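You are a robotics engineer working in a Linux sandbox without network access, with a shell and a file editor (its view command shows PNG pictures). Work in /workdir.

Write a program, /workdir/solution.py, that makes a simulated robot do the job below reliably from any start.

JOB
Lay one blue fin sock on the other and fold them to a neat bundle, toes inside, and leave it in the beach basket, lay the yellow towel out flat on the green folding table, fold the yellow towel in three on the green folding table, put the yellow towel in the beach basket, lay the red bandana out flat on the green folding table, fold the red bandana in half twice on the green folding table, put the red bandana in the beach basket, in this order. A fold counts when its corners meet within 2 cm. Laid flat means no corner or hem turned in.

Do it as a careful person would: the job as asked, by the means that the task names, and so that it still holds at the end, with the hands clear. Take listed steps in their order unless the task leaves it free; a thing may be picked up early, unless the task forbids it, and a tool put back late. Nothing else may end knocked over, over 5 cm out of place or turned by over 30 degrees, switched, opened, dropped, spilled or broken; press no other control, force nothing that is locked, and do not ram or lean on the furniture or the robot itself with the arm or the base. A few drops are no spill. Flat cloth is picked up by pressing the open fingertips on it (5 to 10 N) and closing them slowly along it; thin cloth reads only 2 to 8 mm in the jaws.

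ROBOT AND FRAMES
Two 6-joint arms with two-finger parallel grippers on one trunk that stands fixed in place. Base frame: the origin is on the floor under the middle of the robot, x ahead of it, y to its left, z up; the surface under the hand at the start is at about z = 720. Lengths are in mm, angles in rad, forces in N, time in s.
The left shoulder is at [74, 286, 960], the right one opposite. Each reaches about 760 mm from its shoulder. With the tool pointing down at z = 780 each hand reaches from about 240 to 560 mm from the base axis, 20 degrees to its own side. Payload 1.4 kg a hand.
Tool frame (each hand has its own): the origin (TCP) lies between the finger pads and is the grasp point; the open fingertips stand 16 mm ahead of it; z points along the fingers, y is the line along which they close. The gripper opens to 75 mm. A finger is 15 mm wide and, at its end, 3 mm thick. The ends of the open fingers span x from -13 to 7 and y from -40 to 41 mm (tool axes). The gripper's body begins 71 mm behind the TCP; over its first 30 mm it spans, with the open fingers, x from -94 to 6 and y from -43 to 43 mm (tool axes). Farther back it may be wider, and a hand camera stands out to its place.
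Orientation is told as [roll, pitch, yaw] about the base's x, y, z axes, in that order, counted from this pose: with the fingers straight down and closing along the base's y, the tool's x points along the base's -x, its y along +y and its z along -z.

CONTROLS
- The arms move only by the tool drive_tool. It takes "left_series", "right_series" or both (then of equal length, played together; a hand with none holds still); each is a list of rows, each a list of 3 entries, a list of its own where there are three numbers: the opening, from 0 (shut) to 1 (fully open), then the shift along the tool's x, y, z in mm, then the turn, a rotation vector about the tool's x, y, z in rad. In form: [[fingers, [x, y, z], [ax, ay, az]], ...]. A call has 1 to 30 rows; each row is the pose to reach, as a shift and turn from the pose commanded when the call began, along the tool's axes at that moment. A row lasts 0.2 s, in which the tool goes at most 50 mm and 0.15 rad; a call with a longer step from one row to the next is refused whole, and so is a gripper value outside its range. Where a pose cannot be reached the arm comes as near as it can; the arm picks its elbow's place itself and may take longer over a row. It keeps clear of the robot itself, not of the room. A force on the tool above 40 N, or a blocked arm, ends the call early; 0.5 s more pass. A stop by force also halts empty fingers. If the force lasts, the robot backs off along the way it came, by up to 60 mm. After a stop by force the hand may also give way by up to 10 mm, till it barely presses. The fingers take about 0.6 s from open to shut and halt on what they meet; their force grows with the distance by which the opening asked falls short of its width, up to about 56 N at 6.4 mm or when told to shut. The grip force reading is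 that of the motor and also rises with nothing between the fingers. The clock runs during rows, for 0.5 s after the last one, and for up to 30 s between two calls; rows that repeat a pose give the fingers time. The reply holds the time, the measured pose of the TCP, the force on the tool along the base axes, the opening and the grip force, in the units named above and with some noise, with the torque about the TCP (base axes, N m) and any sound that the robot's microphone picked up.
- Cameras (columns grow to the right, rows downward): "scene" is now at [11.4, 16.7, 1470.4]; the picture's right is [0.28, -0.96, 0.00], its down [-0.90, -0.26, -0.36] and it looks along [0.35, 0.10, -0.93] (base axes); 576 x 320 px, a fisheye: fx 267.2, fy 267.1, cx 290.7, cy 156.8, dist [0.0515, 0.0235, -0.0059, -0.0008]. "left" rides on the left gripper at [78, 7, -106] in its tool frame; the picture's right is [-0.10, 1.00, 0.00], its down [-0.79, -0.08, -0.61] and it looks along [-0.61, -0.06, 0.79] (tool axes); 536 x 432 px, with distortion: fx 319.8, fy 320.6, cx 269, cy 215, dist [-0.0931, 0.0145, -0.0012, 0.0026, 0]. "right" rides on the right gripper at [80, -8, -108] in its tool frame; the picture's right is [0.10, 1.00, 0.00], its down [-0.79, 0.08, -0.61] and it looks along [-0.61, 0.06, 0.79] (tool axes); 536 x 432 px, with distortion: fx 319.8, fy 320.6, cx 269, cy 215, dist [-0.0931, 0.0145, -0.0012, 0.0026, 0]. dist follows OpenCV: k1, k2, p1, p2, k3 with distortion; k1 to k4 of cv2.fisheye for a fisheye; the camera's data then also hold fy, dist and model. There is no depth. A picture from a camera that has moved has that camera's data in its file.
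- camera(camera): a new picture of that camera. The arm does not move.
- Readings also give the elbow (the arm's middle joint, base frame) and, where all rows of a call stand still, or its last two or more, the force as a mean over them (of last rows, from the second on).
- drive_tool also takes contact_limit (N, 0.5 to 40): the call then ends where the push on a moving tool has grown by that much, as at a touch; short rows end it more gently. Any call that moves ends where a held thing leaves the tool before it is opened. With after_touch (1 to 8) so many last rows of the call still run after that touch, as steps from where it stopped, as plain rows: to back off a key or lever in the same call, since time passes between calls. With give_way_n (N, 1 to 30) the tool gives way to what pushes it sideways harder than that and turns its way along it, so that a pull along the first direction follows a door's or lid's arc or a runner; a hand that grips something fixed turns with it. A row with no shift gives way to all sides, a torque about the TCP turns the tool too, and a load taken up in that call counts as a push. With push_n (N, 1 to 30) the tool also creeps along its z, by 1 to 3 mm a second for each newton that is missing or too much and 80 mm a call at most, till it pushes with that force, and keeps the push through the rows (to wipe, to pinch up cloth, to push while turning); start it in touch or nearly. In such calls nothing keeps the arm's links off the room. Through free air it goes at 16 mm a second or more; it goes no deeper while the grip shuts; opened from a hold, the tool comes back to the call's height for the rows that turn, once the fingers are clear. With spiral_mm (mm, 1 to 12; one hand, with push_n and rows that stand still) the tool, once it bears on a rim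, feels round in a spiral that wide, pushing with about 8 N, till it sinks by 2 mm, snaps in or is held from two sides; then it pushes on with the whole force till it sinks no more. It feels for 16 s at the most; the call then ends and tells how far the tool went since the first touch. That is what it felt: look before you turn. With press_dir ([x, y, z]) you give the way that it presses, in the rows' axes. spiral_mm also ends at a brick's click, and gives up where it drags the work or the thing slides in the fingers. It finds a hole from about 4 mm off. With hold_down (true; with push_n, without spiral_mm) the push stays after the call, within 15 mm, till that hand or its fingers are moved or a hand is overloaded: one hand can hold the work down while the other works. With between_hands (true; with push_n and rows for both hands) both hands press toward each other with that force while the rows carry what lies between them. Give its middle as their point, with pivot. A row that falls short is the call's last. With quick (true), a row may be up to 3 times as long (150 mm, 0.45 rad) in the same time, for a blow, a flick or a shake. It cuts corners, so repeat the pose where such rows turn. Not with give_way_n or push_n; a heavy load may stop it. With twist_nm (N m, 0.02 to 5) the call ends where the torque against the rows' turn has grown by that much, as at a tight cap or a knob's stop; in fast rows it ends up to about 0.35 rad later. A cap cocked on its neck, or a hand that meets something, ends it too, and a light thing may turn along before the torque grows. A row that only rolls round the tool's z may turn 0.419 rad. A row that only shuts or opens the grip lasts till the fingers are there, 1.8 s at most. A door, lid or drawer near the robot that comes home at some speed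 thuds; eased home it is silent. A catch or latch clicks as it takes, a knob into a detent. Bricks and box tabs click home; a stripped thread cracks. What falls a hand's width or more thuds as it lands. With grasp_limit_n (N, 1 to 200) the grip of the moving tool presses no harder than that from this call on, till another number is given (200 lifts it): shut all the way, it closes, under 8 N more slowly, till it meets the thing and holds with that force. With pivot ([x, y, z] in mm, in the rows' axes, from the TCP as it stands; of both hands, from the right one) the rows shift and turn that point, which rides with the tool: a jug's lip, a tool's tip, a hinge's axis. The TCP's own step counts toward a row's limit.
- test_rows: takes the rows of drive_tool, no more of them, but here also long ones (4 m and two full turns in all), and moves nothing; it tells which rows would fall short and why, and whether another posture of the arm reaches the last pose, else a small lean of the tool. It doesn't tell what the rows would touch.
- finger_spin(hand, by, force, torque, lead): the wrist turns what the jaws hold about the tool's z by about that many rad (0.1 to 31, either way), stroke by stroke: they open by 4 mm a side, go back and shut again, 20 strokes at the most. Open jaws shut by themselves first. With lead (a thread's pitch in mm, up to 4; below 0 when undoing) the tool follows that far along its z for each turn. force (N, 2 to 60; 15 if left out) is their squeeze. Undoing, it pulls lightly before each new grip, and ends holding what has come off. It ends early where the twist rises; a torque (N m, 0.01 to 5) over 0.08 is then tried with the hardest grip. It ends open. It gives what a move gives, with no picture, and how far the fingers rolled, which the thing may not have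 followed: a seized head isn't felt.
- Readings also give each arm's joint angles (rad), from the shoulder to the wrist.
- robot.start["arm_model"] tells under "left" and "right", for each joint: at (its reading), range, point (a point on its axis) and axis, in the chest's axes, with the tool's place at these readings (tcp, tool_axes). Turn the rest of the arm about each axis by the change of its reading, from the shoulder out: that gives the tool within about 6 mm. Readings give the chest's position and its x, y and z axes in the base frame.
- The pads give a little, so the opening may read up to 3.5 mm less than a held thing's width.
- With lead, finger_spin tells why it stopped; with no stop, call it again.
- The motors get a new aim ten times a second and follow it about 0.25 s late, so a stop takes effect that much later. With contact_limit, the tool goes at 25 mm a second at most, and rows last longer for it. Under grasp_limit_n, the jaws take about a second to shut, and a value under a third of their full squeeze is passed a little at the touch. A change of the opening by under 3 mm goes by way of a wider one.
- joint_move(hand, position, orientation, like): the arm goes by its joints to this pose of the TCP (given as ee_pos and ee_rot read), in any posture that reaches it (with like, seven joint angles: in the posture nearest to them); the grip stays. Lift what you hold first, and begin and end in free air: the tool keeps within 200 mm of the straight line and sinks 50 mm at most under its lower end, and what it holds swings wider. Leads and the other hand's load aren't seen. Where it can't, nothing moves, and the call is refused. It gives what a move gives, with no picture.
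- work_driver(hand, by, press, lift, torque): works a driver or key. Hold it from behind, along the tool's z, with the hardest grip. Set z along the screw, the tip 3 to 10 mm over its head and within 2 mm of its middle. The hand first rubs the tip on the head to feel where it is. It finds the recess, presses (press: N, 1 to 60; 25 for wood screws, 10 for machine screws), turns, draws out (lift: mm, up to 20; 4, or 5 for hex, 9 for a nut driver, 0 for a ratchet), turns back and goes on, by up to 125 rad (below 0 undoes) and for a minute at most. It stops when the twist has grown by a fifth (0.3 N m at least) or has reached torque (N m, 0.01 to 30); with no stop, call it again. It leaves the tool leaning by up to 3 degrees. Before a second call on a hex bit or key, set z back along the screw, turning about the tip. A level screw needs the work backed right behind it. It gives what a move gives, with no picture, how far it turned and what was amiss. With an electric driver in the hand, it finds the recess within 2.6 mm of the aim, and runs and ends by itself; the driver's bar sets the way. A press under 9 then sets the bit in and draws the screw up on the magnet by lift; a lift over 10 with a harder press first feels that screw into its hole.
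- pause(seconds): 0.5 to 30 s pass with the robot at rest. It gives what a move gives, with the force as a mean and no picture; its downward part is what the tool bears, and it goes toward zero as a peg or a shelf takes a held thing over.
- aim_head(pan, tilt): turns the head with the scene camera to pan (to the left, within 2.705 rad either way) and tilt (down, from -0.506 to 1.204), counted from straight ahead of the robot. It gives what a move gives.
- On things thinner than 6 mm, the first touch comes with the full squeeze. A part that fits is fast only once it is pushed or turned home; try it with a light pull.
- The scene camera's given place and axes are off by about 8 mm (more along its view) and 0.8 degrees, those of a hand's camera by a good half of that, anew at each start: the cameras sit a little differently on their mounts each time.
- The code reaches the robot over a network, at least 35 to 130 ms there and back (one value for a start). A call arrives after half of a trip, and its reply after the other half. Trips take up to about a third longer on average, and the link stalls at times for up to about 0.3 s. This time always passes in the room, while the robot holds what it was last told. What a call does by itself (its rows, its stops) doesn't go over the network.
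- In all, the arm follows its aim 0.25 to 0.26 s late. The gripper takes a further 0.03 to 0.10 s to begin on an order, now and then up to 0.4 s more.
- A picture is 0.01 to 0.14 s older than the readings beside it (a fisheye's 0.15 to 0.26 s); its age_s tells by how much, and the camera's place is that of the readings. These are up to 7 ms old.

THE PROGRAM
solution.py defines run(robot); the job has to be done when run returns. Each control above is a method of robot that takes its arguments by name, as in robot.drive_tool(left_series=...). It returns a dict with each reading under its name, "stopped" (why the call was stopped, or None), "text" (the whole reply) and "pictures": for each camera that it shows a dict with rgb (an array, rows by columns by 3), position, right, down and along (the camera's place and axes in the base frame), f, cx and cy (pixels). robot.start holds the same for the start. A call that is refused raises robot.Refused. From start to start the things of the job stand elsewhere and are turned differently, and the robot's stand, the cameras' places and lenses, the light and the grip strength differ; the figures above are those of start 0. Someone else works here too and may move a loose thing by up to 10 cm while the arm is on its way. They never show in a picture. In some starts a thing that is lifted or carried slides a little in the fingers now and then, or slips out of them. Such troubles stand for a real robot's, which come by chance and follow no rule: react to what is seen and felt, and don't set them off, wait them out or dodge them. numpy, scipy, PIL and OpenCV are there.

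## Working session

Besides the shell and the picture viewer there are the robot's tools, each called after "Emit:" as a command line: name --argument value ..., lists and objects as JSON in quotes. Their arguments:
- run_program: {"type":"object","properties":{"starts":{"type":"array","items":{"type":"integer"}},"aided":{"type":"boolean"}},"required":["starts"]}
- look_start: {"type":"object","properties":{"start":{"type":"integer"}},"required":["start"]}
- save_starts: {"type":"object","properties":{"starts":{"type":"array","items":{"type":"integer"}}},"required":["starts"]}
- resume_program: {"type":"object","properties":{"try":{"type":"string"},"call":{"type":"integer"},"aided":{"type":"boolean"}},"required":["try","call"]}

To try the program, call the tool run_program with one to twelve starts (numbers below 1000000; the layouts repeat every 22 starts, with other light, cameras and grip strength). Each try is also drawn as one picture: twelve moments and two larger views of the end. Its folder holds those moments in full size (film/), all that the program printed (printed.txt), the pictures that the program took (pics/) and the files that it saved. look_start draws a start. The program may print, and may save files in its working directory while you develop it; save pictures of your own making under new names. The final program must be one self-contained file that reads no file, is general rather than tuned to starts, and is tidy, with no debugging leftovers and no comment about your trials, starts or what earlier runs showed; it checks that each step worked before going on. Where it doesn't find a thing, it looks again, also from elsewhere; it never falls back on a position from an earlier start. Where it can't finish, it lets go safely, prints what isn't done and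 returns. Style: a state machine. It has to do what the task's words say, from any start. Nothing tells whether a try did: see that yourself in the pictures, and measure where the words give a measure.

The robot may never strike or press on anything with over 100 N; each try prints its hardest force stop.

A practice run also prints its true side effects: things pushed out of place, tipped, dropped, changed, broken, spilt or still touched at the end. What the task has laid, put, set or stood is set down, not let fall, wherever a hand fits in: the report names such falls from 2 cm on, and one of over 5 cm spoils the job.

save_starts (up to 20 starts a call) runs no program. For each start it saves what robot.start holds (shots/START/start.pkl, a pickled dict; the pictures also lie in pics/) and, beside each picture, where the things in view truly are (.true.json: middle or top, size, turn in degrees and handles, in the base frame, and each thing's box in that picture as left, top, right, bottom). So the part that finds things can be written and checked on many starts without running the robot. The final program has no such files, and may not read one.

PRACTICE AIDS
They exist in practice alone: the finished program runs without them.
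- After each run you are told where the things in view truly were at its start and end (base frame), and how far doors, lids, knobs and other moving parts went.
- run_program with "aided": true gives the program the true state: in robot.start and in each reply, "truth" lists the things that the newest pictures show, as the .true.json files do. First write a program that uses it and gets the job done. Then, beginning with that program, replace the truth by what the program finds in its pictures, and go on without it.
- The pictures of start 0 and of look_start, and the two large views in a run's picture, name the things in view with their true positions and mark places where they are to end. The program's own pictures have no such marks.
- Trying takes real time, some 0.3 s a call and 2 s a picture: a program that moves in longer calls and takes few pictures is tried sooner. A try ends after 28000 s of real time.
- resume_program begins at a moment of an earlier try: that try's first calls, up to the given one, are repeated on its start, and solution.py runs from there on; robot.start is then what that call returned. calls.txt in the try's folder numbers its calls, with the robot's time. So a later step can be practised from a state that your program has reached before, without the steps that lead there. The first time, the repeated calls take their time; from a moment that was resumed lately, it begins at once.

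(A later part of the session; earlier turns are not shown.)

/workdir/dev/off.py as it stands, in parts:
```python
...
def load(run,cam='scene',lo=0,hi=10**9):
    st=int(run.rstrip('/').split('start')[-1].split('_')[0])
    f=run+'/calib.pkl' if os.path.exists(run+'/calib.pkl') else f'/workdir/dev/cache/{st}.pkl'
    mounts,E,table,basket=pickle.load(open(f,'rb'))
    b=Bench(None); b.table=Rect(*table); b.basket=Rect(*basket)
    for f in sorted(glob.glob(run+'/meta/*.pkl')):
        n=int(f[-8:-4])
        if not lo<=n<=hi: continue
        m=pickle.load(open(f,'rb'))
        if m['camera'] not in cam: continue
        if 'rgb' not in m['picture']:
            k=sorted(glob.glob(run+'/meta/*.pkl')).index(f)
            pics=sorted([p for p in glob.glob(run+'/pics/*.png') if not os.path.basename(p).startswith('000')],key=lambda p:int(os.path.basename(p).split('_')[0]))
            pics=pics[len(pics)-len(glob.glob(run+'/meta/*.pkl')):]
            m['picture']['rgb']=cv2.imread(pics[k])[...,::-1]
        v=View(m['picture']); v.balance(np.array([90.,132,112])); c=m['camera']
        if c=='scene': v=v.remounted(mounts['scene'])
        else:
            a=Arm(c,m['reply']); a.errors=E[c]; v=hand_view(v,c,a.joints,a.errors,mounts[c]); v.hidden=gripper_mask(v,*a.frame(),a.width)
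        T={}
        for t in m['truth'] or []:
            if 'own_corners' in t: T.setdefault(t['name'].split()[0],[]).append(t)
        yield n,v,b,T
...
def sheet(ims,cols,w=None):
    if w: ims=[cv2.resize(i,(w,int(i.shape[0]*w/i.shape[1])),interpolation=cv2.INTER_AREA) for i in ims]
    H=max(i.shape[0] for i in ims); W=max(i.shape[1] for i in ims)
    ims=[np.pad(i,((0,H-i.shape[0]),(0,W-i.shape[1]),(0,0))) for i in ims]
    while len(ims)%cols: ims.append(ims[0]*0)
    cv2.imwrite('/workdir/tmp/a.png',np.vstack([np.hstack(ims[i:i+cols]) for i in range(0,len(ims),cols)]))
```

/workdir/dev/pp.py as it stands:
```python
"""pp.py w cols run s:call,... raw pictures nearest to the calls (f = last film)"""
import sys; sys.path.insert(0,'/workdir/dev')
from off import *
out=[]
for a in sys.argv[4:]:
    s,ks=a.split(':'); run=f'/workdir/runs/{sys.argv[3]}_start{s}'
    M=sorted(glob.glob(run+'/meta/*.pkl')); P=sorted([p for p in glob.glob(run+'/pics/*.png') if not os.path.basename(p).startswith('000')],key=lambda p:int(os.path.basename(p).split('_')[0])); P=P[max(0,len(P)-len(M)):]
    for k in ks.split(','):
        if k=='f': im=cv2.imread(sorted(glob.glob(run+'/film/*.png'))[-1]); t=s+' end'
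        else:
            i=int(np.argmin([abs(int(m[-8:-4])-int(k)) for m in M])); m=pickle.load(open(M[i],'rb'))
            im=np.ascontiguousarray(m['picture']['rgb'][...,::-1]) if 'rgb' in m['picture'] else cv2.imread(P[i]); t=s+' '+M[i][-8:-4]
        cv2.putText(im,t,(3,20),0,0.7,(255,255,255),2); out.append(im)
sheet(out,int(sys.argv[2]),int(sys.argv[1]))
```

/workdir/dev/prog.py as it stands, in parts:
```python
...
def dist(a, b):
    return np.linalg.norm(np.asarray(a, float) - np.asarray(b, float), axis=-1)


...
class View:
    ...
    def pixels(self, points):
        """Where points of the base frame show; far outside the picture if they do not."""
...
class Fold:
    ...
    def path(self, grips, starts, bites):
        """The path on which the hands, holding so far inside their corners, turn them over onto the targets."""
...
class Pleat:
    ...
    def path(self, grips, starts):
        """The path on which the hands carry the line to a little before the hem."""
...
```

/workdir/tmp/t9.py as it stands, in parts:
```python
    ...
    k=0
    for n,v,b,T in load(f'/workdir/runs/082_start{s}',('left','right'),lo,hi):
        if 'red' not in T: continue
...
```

View /workdir/tmp/a.png

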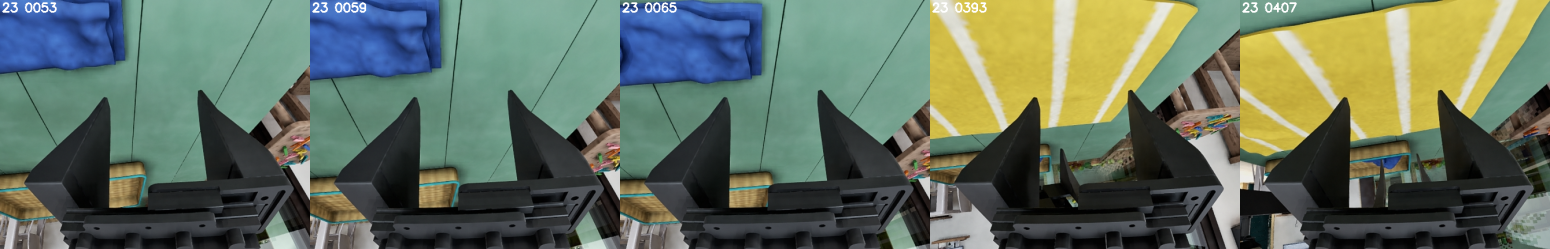

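```bash
cd /workdir && python3 dev/fs.py 076 082; for s in 0 2 3 4 8 10 14 23 35; do echo "== $s"; dev/ev 082 $s "\] IN |READY" | tail -4 | cut -c1-150; done
```

```text
fold 0
76/0@95 p2 bot [-11 1] [[-21 8 15] [-8 -1 2]] > [[-3 -1 4] [-3 4 2]] [207 405 200 411]
76/0@332 p1 bot [-10 25] [[-196 46 -2] [-36 -11 5]] > [[-203 34 0] [-33 -5 2]] [218 402 208 406]
76/14@184 p2 bot [3 18] [[-9 6 17] [-15 2 9]] > [[-12 0 15] [-18 4 10]] [206 412 219 411]
76/16@143 p1 bot [9 -7] [[8 4 -3] [4 4 0]] > [[5 2 -1] [7 9 0]] [214 408 199 408]
76/16@392 p1 bot [5 6] [[3 5 2] [6 8 -3]] > [[2 8 0] [3 4 0]] [212 406 211 409]
76/2@181 p1 bot [-18 33] [[-292 139 -11] [-38 15 14]] > [[-319 102 -7] [-35 31 17]] [299 408 319 397]
76/2@309 p1 bot [-9 19] [[-194 27 24] [-37 1 6]] > [[-191 21 18] [-34 10 6]] [214 398 217 407]
76/20@185 p1 bot [-6 8] [[2 3 6] [10 -2 9]] > [[9 6 6] [8 4 10]] [199 407 200 408]
76/20@431 p1 bot [-4 2] [[-3 9 12] [8 7 18]] > [[-2 11 14] [13 13 14]] [206 404 195 405]
82/0@1075 p1 bot [-5 8] [[5 0 10] [7 6 9]] > [[1 5 9] [4 3 9]] [203 406 202 408]
82/10@839 p1 bot [-2 -1] [[1 6 22] [5 5 0]] > [[0 6 19] [2 13 0]] [200 403 199 402]
82/14@247 p1 bot [10 1] [[-6 1 9] [10 2 12]] > [[-3 5 7] [2 4 6]] [208 405 204 405]
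82/2@493 p1 bot [6 33] [[-25 -16 8] [-38 5 19]] > [[-27 -9 3] [-36 6 17]] [216 404 218 406]
82/23@629 p1 bot [-9 30] [[0 12 7] [-2 9 40]] > [[-2 11 7] [3 10 29]] [208 415 190 409]
82/23@974 p4 bot [-2 25] [[-5 5 19] [34 11 -4]] > [[-7 7 16] [32 13 -3]] [198 415 217 401]
82/3@603 p3 bot [5 -4] [[-35 13 13] [-13 11 6]] > [[-27 3 12] [-11 14 3]] [212 408 197 401]
82/3@1090 p1 bot [17 21] [[-26 3 2] [-21 -1 19]] > [[-16 8 9] [-24 9 25]] [199 408 206 408]
82/35@603 p1 bot [16 -8] [[-25 4 19] [2 9 0]] > [[-23 11 21] [3 7 -1]] [207 411 210 410]
82/4@317 p4 bot [8 5] [[-22 5 8] [-13 2 11]] > [[-11 -1 8] [-12 8 9]] [208 402 207 406]
82/8@347 p1 bot [20 -20] [[-36 7 -3] [-182 33 19]] > [[-32 21 3] [-175 39 20]] [222 406 214 413]
82/8@579 p1 bot [3 5] [[5 9 13] [-2 6 4]] > [[5 7 6] [-4 8 2]] [211 404 209 405]
fold 1
76/0@145 p1 bot [3 0] [[-2 2 0] [-8 -5 14] [-3 1 11]] > [[0 4 0] [-7 -6 18] [-5 -1 11]] [205 208 204 207]
76/0@379 p1 bot [30 40] [[30 -210 2] [6 -164 9] [7 -184 4]] > [[31 -208 2] [7 -177 14] [6 -180 -2]] [208 235 211 214]
76/14@228 p1 bot [25 16] [[-5 -19 2] [-4 -4 20] [4 -21 0]] > [[1 -20 4] [-2 -32 8] [11 -26 3]] [191 207 186 201]
76/16@185 p1 bot [-2 -3] [[2 2 0] [-129 110 -2] [-4 15 10]] > [[0 -1 -2] [-6 1 6] [-2 7 6]] [206 202 206 204]
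76/16@434 p1 bot [-3 -5] [[-5 -1 1] [-16 29 8] [1 0 9]] > [[-3 0 2] [-6 -2 6] [4 -1 5]] [210 206 212 205]
76/2@357 p1 bot [-3 -3] [[-17 33 2] [-10 24 12] [-63 190 3]] > [[-18 33 2] [-8 18 11] [-56 191 3]] [208 233 206 233]
76/20@228 p1 bot [-7 -5] [[-4 -8 8] [-21 36 2] [-6 2 3]] > [[-3 -8 6] [-12 8 9] [-2 3 2]] [210 210 208 206]
76/20@473 p1 bot [-2 -3] [[-9 -7 13] [-17 26 23] [3 6 9]] > [[-7 -7 7] [-12 0 23] [4 4 6]] [206 199 204 202]
82/0@1108 p1 bot [0 0] [[-3 -1 5] [-11 14 16] [-4 2 6]] > [[-1 -1 4] [-8 1 15] [-2 1 5]] [203 202 206 204]
82/10@872 p1 bot [7 6] [[9 5 0] [-2 24 17] [14 5 2]] > [[9 5 0] [-1 24 17] [14 4 2]] [210 202 210 204]
82/14@279 p1 bot [14 11] [[-2 0 3] [-4 4 9] [-1 -1 8]] > [[-1 1 4] [-10 -2 7] [-3 -2 7]] [207 204 207 203]
82/2@526 p1 bot [-2 -7] [[2 36 9] [-68 164 2] [-1 29 17]] > [[2 35 9] [-61 160 2] [-2 20 16]] [203 224 206 221]
82/23@662 p1 bot [17 16] [[-2 -2 5] [-2 26 12] [12 8 14]] > [[-2 -3 0] [8 -29 6] [16 -21 0]] [167 218 166 208]
82/23@1030 p2 bot [-3 5] [[19 38 3] [-2 35 25] [15 37 19]] > [[17 35 1] [1 19 24] [18 35 19]] [204 211 209 204]
82/3@654 p1 bot [8 8] [[-14 11 6] [-17 30 24] [-6 34 1]] > [[-13 7 4] [-10 3 27] [-2 25 1]] [191 210 191 209]
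82/3@1123 p1 bot [29 21] [[0 27 25] [-18 41 22] [4 30 24]] > [[-4 28 24] [-22 41 23] [-1 32 24]] [178 212 174 210]
82/35@636 p1 bot [0 -1] [[-4 -2 1] [1 26 19] [13 12 -2]] > [[-4 -1 1] [9 10 13] [14 9 0]] [213 204 211 205]
82/4@371 p1 bot [5 -1] [[-1 4 1] [5 14 5] [21 8 1]] > [[2 4 1] [18 15 3] [30 9 -2]] [216 199 212 198]
82/8@380 p1 bot [23 15] [[-13 183 8] [-11 39 12] [-67 48 1]] > [[-32 179 3] [-23 11 6] [-61 44 1]] [212 229 209 227]
82/8@611 p1 bot [2 -2] [[-4 4 2] [-13 27 16] [7 8 6]] > [[-3 2 2] [-4 17 17] [11 7 4]] [211 206 208 204]
== 0
[250] READY [474.35 1.43] 3.13 [173 296 172 298] T [[-172 294 3] [-165 4 20] [6 4 4] [-7 299 4]] top 25
[273] IN 1 0.94 [175 267 200 275] T [[33 -113 8] [0 122 71] [-161 138 18] [-134 -138 34]] top 71
[1137] READY [325.65 -4.45] 3.14 [202 202 206 204] T [[7 202 6] [1 202 16] [9 203 1] [8 204 5]] top 16
[1157] IN 1 1.16 [228 268 217 253] T [[-14 -132 27] [-12 -127 38] [-13 -133 21] [-12 -133 26]] top 66
== 2
[406] IN 1 0.95 [167 277 168 278] T [[34 123 14] [10 -152 46] [-149 -138 13] [-137 138 39]] top 66
[555] READY [337.77 2.11] 3.06 [203 224 206 221] T [[-2 0 1] [-4 19 17] [-63 160 3] [0 35 10]] top 23
[564] READY [451.85 2.49] 2.29 [205 230 205 226] T [[2 3 1] [-2 22 16] [-68 162 3] [1 38 9]] top 22
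[584] IN 1 1.19 [243 254 242 234] T [[8 141 44] [-9 131 43] [-73 -6 23] [-22 127 33]] top 64
== 3
[449] READY [311.27 -37.52] -3.10 [164 305 177 307] T [[3 282 6] [-6 -9 8] [-160 -9 12] [-172 288 3]] top 22
[472] IN 1 0.95 [167 277 158 297] T [[-57 -113 9] [20 149 40] [166 116 17] [92 -139 57]] top 62
== 4
[173] READY [489.35 -0.26] -3.14 [175 300 164 301] T [[-2 2 3] [-4 298 3] [-159 299 8] [-164 3 21]] top 26
[196] IN 0.99 0.86 [148 278 161 287] T [[-150 139 27] [-148 -137 29] [-2 -141 60] [-2 128 37]] top 67
[421] READY [312.41 12.08] -3.14 [216 200 212 198] T [[-32 -2 3] [-14 13 6] [-2 7 1] [-30 2 4]] top 22
[441] IN 1 1.14 [212 279 205 239] T [[-1 117 29] [-29 116 31] [-34 130 29] [-8 112 29]] top 63
== 8
[224] READY [338.59 3.07] 3.05 [179 301 177 301] T [[-178 4 3] [-171 298 27] [-3 299 3] [-6 5 7]] top 27
[247] IN 1 0.93 [169 249 175 278] T [[33 116 9] [5 -122 58] [-154 -143 49] [-143 133 14]] top 69
[639] READY [324.86 3.73] -3.14 [211 206 207 204] T [[1 6 5] [-14 16 18] [-10 -1 1] [-13 1 3]] top 19
[659] IN 1 1.17 [213 230 226 235] T [[2 125 26] [5 107 38] [16 123 17] [14 117 19]] top 69
== 10
[217] READY [310.56 -3.47] -3.08 [172 303 171 305] T [[0 289 6] [1 -2 3] [-159 -4 25] [-170 290 11]] top 25
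[240] IN 1 0.88 [160 262 167 281] T [[-148 -133 22] [-126 139 38] [33 127 29] [1 -60 21]] top 58
[899] READY [325.54 15.45] -3.14 [210 202 210 203] T [[-3 5 1] [-12 0 1] [2 4 3] [-13 24 18]] top 32
[919] IN 1 1.10 [211 218 218 238] T [[4 129 25] [8 126 27] [0 130 27] [-2 111 41]] top 71
== 14
[147] READY [318.63 7.5 ] -3.09 [168 304 177 307] T [[-4 302 3] [-6 7 3] [-162 -1 8] [-177 295 3]] top 21
[170] IN 1 0.94 [164 280 162 284] T [[-154 -142 51] [-139 132 8] [18 123 11] [12 -138 57]] top 70
[329] READY [310.56 17.45] -3.08 [208 204 210 202] T [[-6 1 5] [-5 0 1] [-15 -1 8] [-8 -2 8]] top 14
[349] IN 1 1.16 [218 223 217 239] T [[22 121 17] [23 122 12] [28 118 19] [27 121 19]] top 72
== 23
[441] READY [313.31 -12.97] 3.09 [177 308 164 309] T [[2 2 4] [-9 292 3] [-161 309 10] [-176 23 6]] top 26
[464] IN 1 0.87 [158 267 163 266] T [[-160 138 18] [-152 -138 31] [-11 -157 48] [15 114 15]] top 69
[1097] READY [313.84 17.89] -3.13 [206 212 209 204] T [[-19 -3 2] [-1 32 3] [-17 16 26] [0 32 21]] top 26
[1117] IN 0.97 1.10 [203 267 200 257] T [[-53 120 11] [-88 119 28] [-64 111 44] [-90 114 42]] top 61
== 35
[397] READY [322.04 -25.74] 3.09 [180 306 180 306] T [[-175 303 3] [-179 8 19] [-5 -3 3] [1 289 3]] top 25
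[420] IN 1 0.86 [170 280 144 291] T [[25 -58 26] [43 117 11] [-113 142 69] [-136 -130 16]] top 82
[664] READY [320.59 2.06] -3.08 [213 204 211 205] T [[-23 -6 2] [-5 4 1] [-10 5 14] [-19 -5 1]] top 20
[684] IN 1 1.18 [216 241 210 242] T [[55 117 15] [35 126 18] [41 121 29] [56 118 13]] top 71
```

```bash
cd /workdir && for s in 10 35 0 3 14; do echo "== $s"; dev/ev 082 $s "\] IN |LAYERS|DRAWN|\] stow" | head -4 | cut -c1-170; done; python3 dev/pp.py 390 4 082 10:224,234,240 35:404,414,420 0:273 3:472; grep -n "def viewpoint" -A3 src/f_bench.py | head -1
```

```text
== 10
[227] LAYERS 6.90 7.10 [0.8316831683168316 0.7128712871287128 0.6336633663366337 0.5544554455445545 0.40594059405940597] [[-61 -48 -23] [79 -9 33]]
[232] stow 0.03 [316.82 -101.13 780 0.06] [[363.8 -573.3 782  0.1] [362.6 -560.3 766  0.1] [361.3 -545.4 742  0.1]] [0 -0.3]
[233] DRAWN T [[-147 -132 22] [-126 139 38] [33 127 29] [1 -85 65]] top 65
[240] IN 1 0.88 [160 262 167 281] T [[-148 -133 22] [-126 139 38] [33 127 29] [1 -60 21]] top 58
== 35
[146] IN 11408 [123 122] T [[174 97 26] [133 23 30] [90 66 31] [94 117 25] [172 79 24] [122 21 34] [87 64 13] [104 119 7]] top 53
[407] LAYERS 11.20 11.10 [0.8613861386138614 0.7524752475247525 0.6633663366336634 0.6039603960396039 0.42574257425742573] [[71 -45 18] [-62 -45 -33]]
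[412] stow 0.03 [316.41 -116.77 780 -0.05] [[364.7 -914.7 782  -0 ] [365  -901.7 766  -0 ] [365.2 -886.7 742  -0 ]] [0.22 -0.73]
[413] DRAWN T [[0 -110 83] [43 117 12] [-113 142 69] [-137 -130 17]] top 83
== 0
[260] LAYERS 9.60 9.20 [0.7524752475247525 0.6534653465346535 0.43564356435643564 0.25742574257425743 0.13861386138613863] [[67 22 30] [-65 49 -16]]
[265] stow -0 [473.23 92.65 780 -0.01] [[481.7 534.6 782  -0 ] [481.6 521.6 766  -0 ] [481.4 506.6 742  -0 ]] [0 0.3]
[266] DRAWN T [[34 -115 8] [-6 109 66] [-153 134 33] [-133 -140 34]] top 66
[273] IN 1 0.94 [175 267 200 275] T [[33 -113 8] [0 122 71] [-161 138 18] [-134 -138 34]] top 71
== 3
[459] LAYERS 8.30 7.90 [0.9900990099009901 0.8415841584158416 0.6336633663366337 0.5445544554455446 0.39603960396039606] [[-74 -46 -19] [57 -37 -7]]
[464] stow -0.04 [317.27 -124.52 780 0.04] [[360.4 -891.9 782  -0 ] [361.3 -879  766  -0 ] [362.4 -864  742  -0 ]] [0.19 -0.65]
[465] DRAWN T [[-127 -122 7] [-82 147 40] [66 132 17] [-4 -121 59]] top 65
[472] IN 1 0.95 [167 277 158 297] T [[-57 -113 9] [20 149 40] [166 116 17] [92 -139 57]] top 62
== 14
[157] LAYERS 9.90 9.70 [0.9801980198019802 0.8217821782178217 0.6831683168316832 0.5544554455445545 0.45544554455445546] [[-61 -54 -5] [90 -12 27]]
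[162] stow -0.02 [324.91 -84.08 780 0.04] [[303.7 -605.7 782  0 ] [303.3 -592.7 766  0 ] [302.8 -577.8 742  0 ]] [-0 -0.3]
[163] DRAWN T [[-145 -143 52] [-139 132 8] [18 123 11] [14 -103 61]] top 65
[170] IN 1 0.94 [164 280 162 284] T [[-154 -142 51] [-139 132 8] [18 123 11] [12 -138 57]] top 70
218:    def viewpoint(self, hand, target, height=200.0, twist=0.0):
```

View /workdir/tmp/a.png

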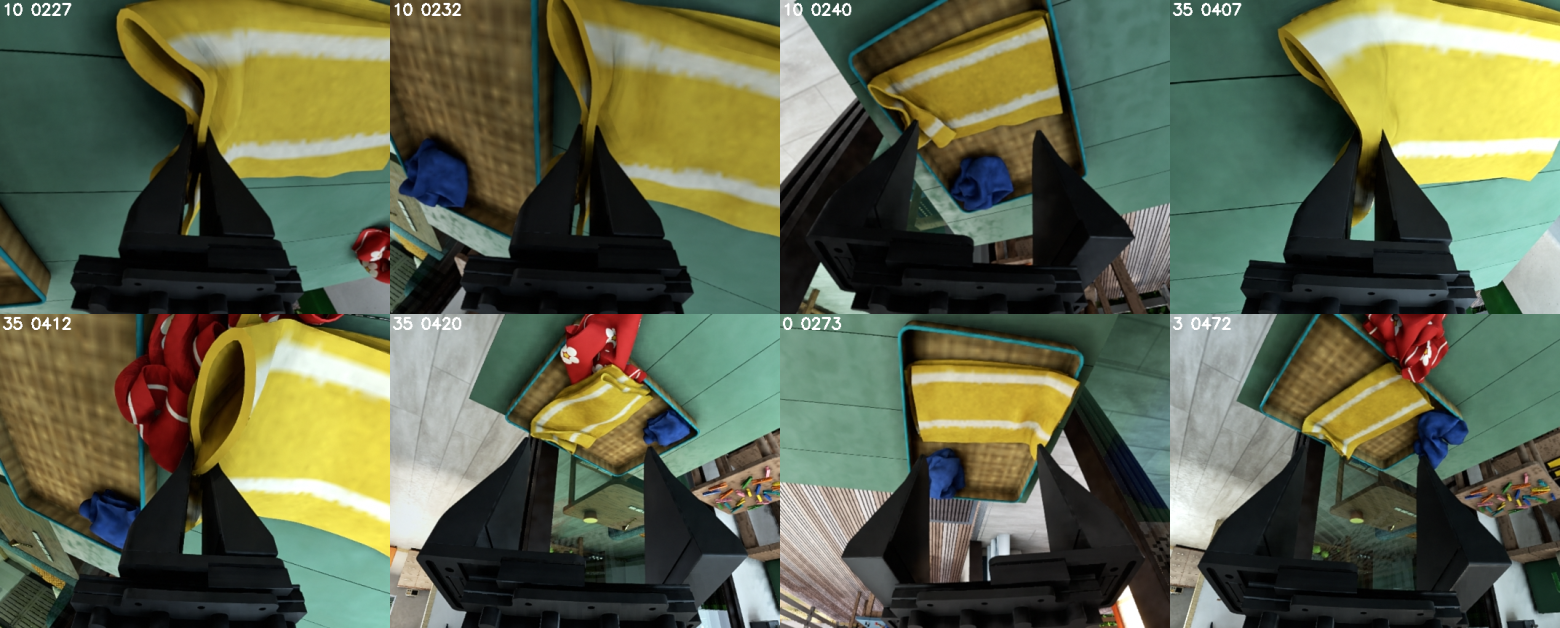

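```bash
cd /workdir && cat > tmp/de.py <<'E'
import re,sys
for s in sys.argv[2:]:
    o=[]
    for l in open(f'runs/{sys.argv[1]}_start{s}/log.txt'):
        n=l.split()[0][1:]
        if 'STATE' in l and 'DONE' in l: o.append('\n '+n+' '+l.split('STATE')[1].strip().replace('the ','')+':') if 'sock' not in l and 'toes' not in l and 'cuff' not in l else None
        elif '] FLAT' in l:
            a=[[int(float(x)) for x in g.split()] for g in re.findall(r'\[([^\]]*)\]',l)[1:3]]; t='F(%d|%s)'%(min(a[0]),','.join(map(str,a[1])))
            if t!=o[-1]: o.append(t)
        elif '] taut' in l: o.append('S'+''.join(re.findall(r"(#\d:\d+)",l)))
        elif '] single' in l: o.append('trail')
        elif '] slide' in l: o.append('sl')
        elif '] stroke' in l: o.append('st')
        elif '] fold' in l: o.append('FOLD')
        elif 'SETBACK' in l: o.append('!')
    print(s,' '.join(o))
E
python3 tmp/de.py 082 0 10 3
```

```text
0 
 22 make room for towel DONE: trail S#3:100#1:19 S#3:145#1:27 S#0:14#1:39 sl S#0:44#3:15 F(-16|5,1,1,2) st F(-5|-1,1,6,1) 
 175 lay towel out flat DONE: sl sl sl F(-21|4,1,2,0) FOLD 
 241 fold towel in three DONE: sl 
 273 put towel in basket DONE: trail S#3:24#2:12 S#3:19#0:137 F(-57|8,-12,5,7) sl F(-55|6,7,-2,5) S#2:19#3:14 F(-2|4,-2,25,1) S#2:6#3:21 F(-9|5,0,24,0) sl F(-10|2,26,1,3) S#3:12#0:20 F(-4|5,23,3,1) sl F(-8|23,2,-1,5) S#3:12#2:22 F(-21|24,7,0,3) S#0:14#1:25 F(-4|17,4,19,2) S#3:31#2:9 F(-16|8,5,34,3) S#0:45#1:13 F(-8|21,5,15,2) S#0:9#1:54 F(-7|21,4,18,4) S#0:20#1:24 F(-21|50,3,20,-5) S#3:29#2:20 F(-19|8,-4,36,1) S#0:38#1:11 F(-2|22,3,18,0) S#0:25#1:75 F(-21|44,5,18,6) S#3:22#2:9 F(-4|10,1,17,3) S#0:18#1:13 F(0|22,1,20,-1) S#0:10#1:54 F(-7|21,-1,18,5) ! F(-12|19,-1,18,2) S#3:20#2:24 F(-4|21,-4,17,2) S#0:17#1:17 F(-4|20,2,19,0) S#0:12#1:78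 F(-31|57,3,39,-9) S#3:62#2:16 sl S#1:51#2:28 F(-18|19,-8,46,5) S#0:12#3:36 F(-4|9,3,14,2) 
 1074 lay bandana out flat DONE: F(-4|9,3,14,2) FOLD st st 
 1098 fold bandana in half DONE: sl FOLD st st 
 1136 fold bandana in half again DONE: 
 1157 put bandana in basket DONE:
10 
 19 make room for towel DONE: trail trail S#3:63#2:17 sl S#2:15#1:41 F(-7|0,0,-1,0) 
 126 lay towel out flat DONE: sl sl sl F(-9|1,-1,30,1) 
 171 fold towel in three UNDONE: F(-10|1,0,30,1) S#1:12#0:9 F(-10|3,-1,2,-5) 
 196 lay towel out flat DONE: F(-10|3,-1,3,-5) FOLD 
 216 fold towel in three DONE: 
 240 put towel in basket DONE: trail S#1:33#3:34 S#1:8#0:14 F(-62|5,-5,-18,36) sl F(-66|2,-6,9,40) S#3:14#0:15 F(-53|-1,14,5,3) S#2:39#1:18 F(-10|4,16,4,10) S#3:18#0:14 F(-9|2,18,4,11) S#3:67#0:13 F(-56|-8,18,2,1) S#2:7#1:20 F(-10|1,18,4,4) S#3:15#3:616 ! sl S#2:130#3:15 ! S#1:86#3:79 S#1:28#0:7 F(-14|7,-2,12,5) st F(-15|6,1,13,4) st F(-15|6,3,11,6) S#2:6#3:9 F(-6|1,3,14,5) sl F(-10|4,2,5,16) ! F(-10|5,1,5,16) S#1:20#2:1 F(-24|5,13,4,13) st F(-19|5,10,4,14) st F(-17|4,8,3,12) S#0:8#3:12 F(-31|5,-2,5,15) S#1:45#2:8 F(-7|6,8,7,12) 
 838 lay bandana out flat DONE: F(-7|6,8,7,12) FOLD st st 
 863 fold bandana in half DONE: sl FOLD st ! ! ! 
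 898 fold bandana in half again DONE: 
 919 put bandana in basket DONE:
3 
 48 make room for towel DONE: trail S#1:15#1:191 S#0:13#3:129 F(-66|-2,33,29,23) sl ! F(-43|-2,18,33,34) sl F(-60|3,19,15,32) S#3:16#0:17 F(-6|-4,1,1,3) 
 213 lay towel out flat DONE: sl sl sl F(-18|-2,4,31,3) 
 249 fold towel in three UNDONE: F(-17|-2,5,32,3) S#1:14#0:11 F(-12|-1,39,2,-3) sl F(-20|-2,61,-19,2) S#2:74#1:11 F(-31|-7,4,0,3) st F(-25|-5,3,1,3) st F(-24|-5,2,1,4) S#3:14#0:13 F(-7|0,-2,1,4) 
 359 lay towel out flat DONE: sl sl sl F(-27|2,2,2,3) 
 394 fold towel in three UNDONE: F(-27|2,3,2,3) st F(-37|1,3,-1,7) S#1:19#0:18 F(-12|3,2,0,-2) 
 428 lay towel out flat DONE: F(-13|3,2,1,-2) FOLD 
 448 fold towel in three DONE: 
 472 put towel in basket DONE: trail S#1:57#3:14 S#0:11#3:20 F(-3|4,4,2,4) 
 583 lay bandana out flat DONE: F(-3|5,4,2,4) FOLD ! F(-3|4,4,2,4) sl F(-5|4,3,-1,5) FOLD st st 
 644 fold bandana in half DONE: sl FOLD st st 
 690 fold bandana in half again UNDONE: trail S#0:135#1:17 sl sl sl sl S#3:24#2:24 F(-5|4,5,15,3) S#0:9#1:14 F(-2|10,11,16,4) S#0:25#1:53 F(-3|8,10,17,1) S#0:9#1:101 ! F(-88|14,5,15,4) sl S#0:13#3:14 F(-12|18,16,-3,7) sl F(-16|13,0,10,20) S#1:16#0:16 F(-8|16,3,6,17) S#1:17#0:23 F(-7|15,-4,5,19) S#2:53#3:21 F(-29|20,0,8,14) st F(-31|18,1,8,16) st F(-24|15,1,7,14) S#1:10#0:15 F(-14|14,1,8,15) 
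 1089 lay bandana out flat DONE: F(-14|14,1,8,16) FOLD st st 
 1113 fold bandana in half DONE: sl FOLD st st ! 
 1161 fold bandana in half again UNDONE: trail S#0:116#3:118
```

```bash
cd /workdir && cat > tmp/v.py <<'E'
import sys; sys.path.insert(0,'dev')
from off import *
o=[]
for s,lo,hi,m in ((0,430,1075,14),(10,380,850,7),(3,860,1100,7)):
    p=[]
    for n,v,b,T in load(f'runs/082_start{s}',('left','right'),lo,hi):
        if 'red' not in T: continue
        for i in (1,3):
            c=np.array(T['red'][0]['own_corners'][i],float); u,w=v.pixels(c).astype(int)
            if dist(c,v.origin)<230 and 50<u<486 and 25<w<380:
                im=np.pad(v.rgb[...,::-1].astype('u1'),((90,90),(90,90),(0,0)))[w+15:w+165,u+15:u+165]; im=cv2.resize(im,(220,220),interpolation=cv2.INTER_CUBIC); cv2.circle(im,(110,110),2,(255,255,0),-1)
                cv2.putText(im,f'{s}:{n} #{i} z{c[2]-720:.0f}',(2,14),0,0.5,(255,255,255),1,cv2.LINE_AA); p.append(im)
    o+=[p[int(k)] for k in np.linspace(0,len(p)-1,min(m,len(p)))]
sheet(o,7)
E
python3 tmp/v.py
```

```text
(no output)
```

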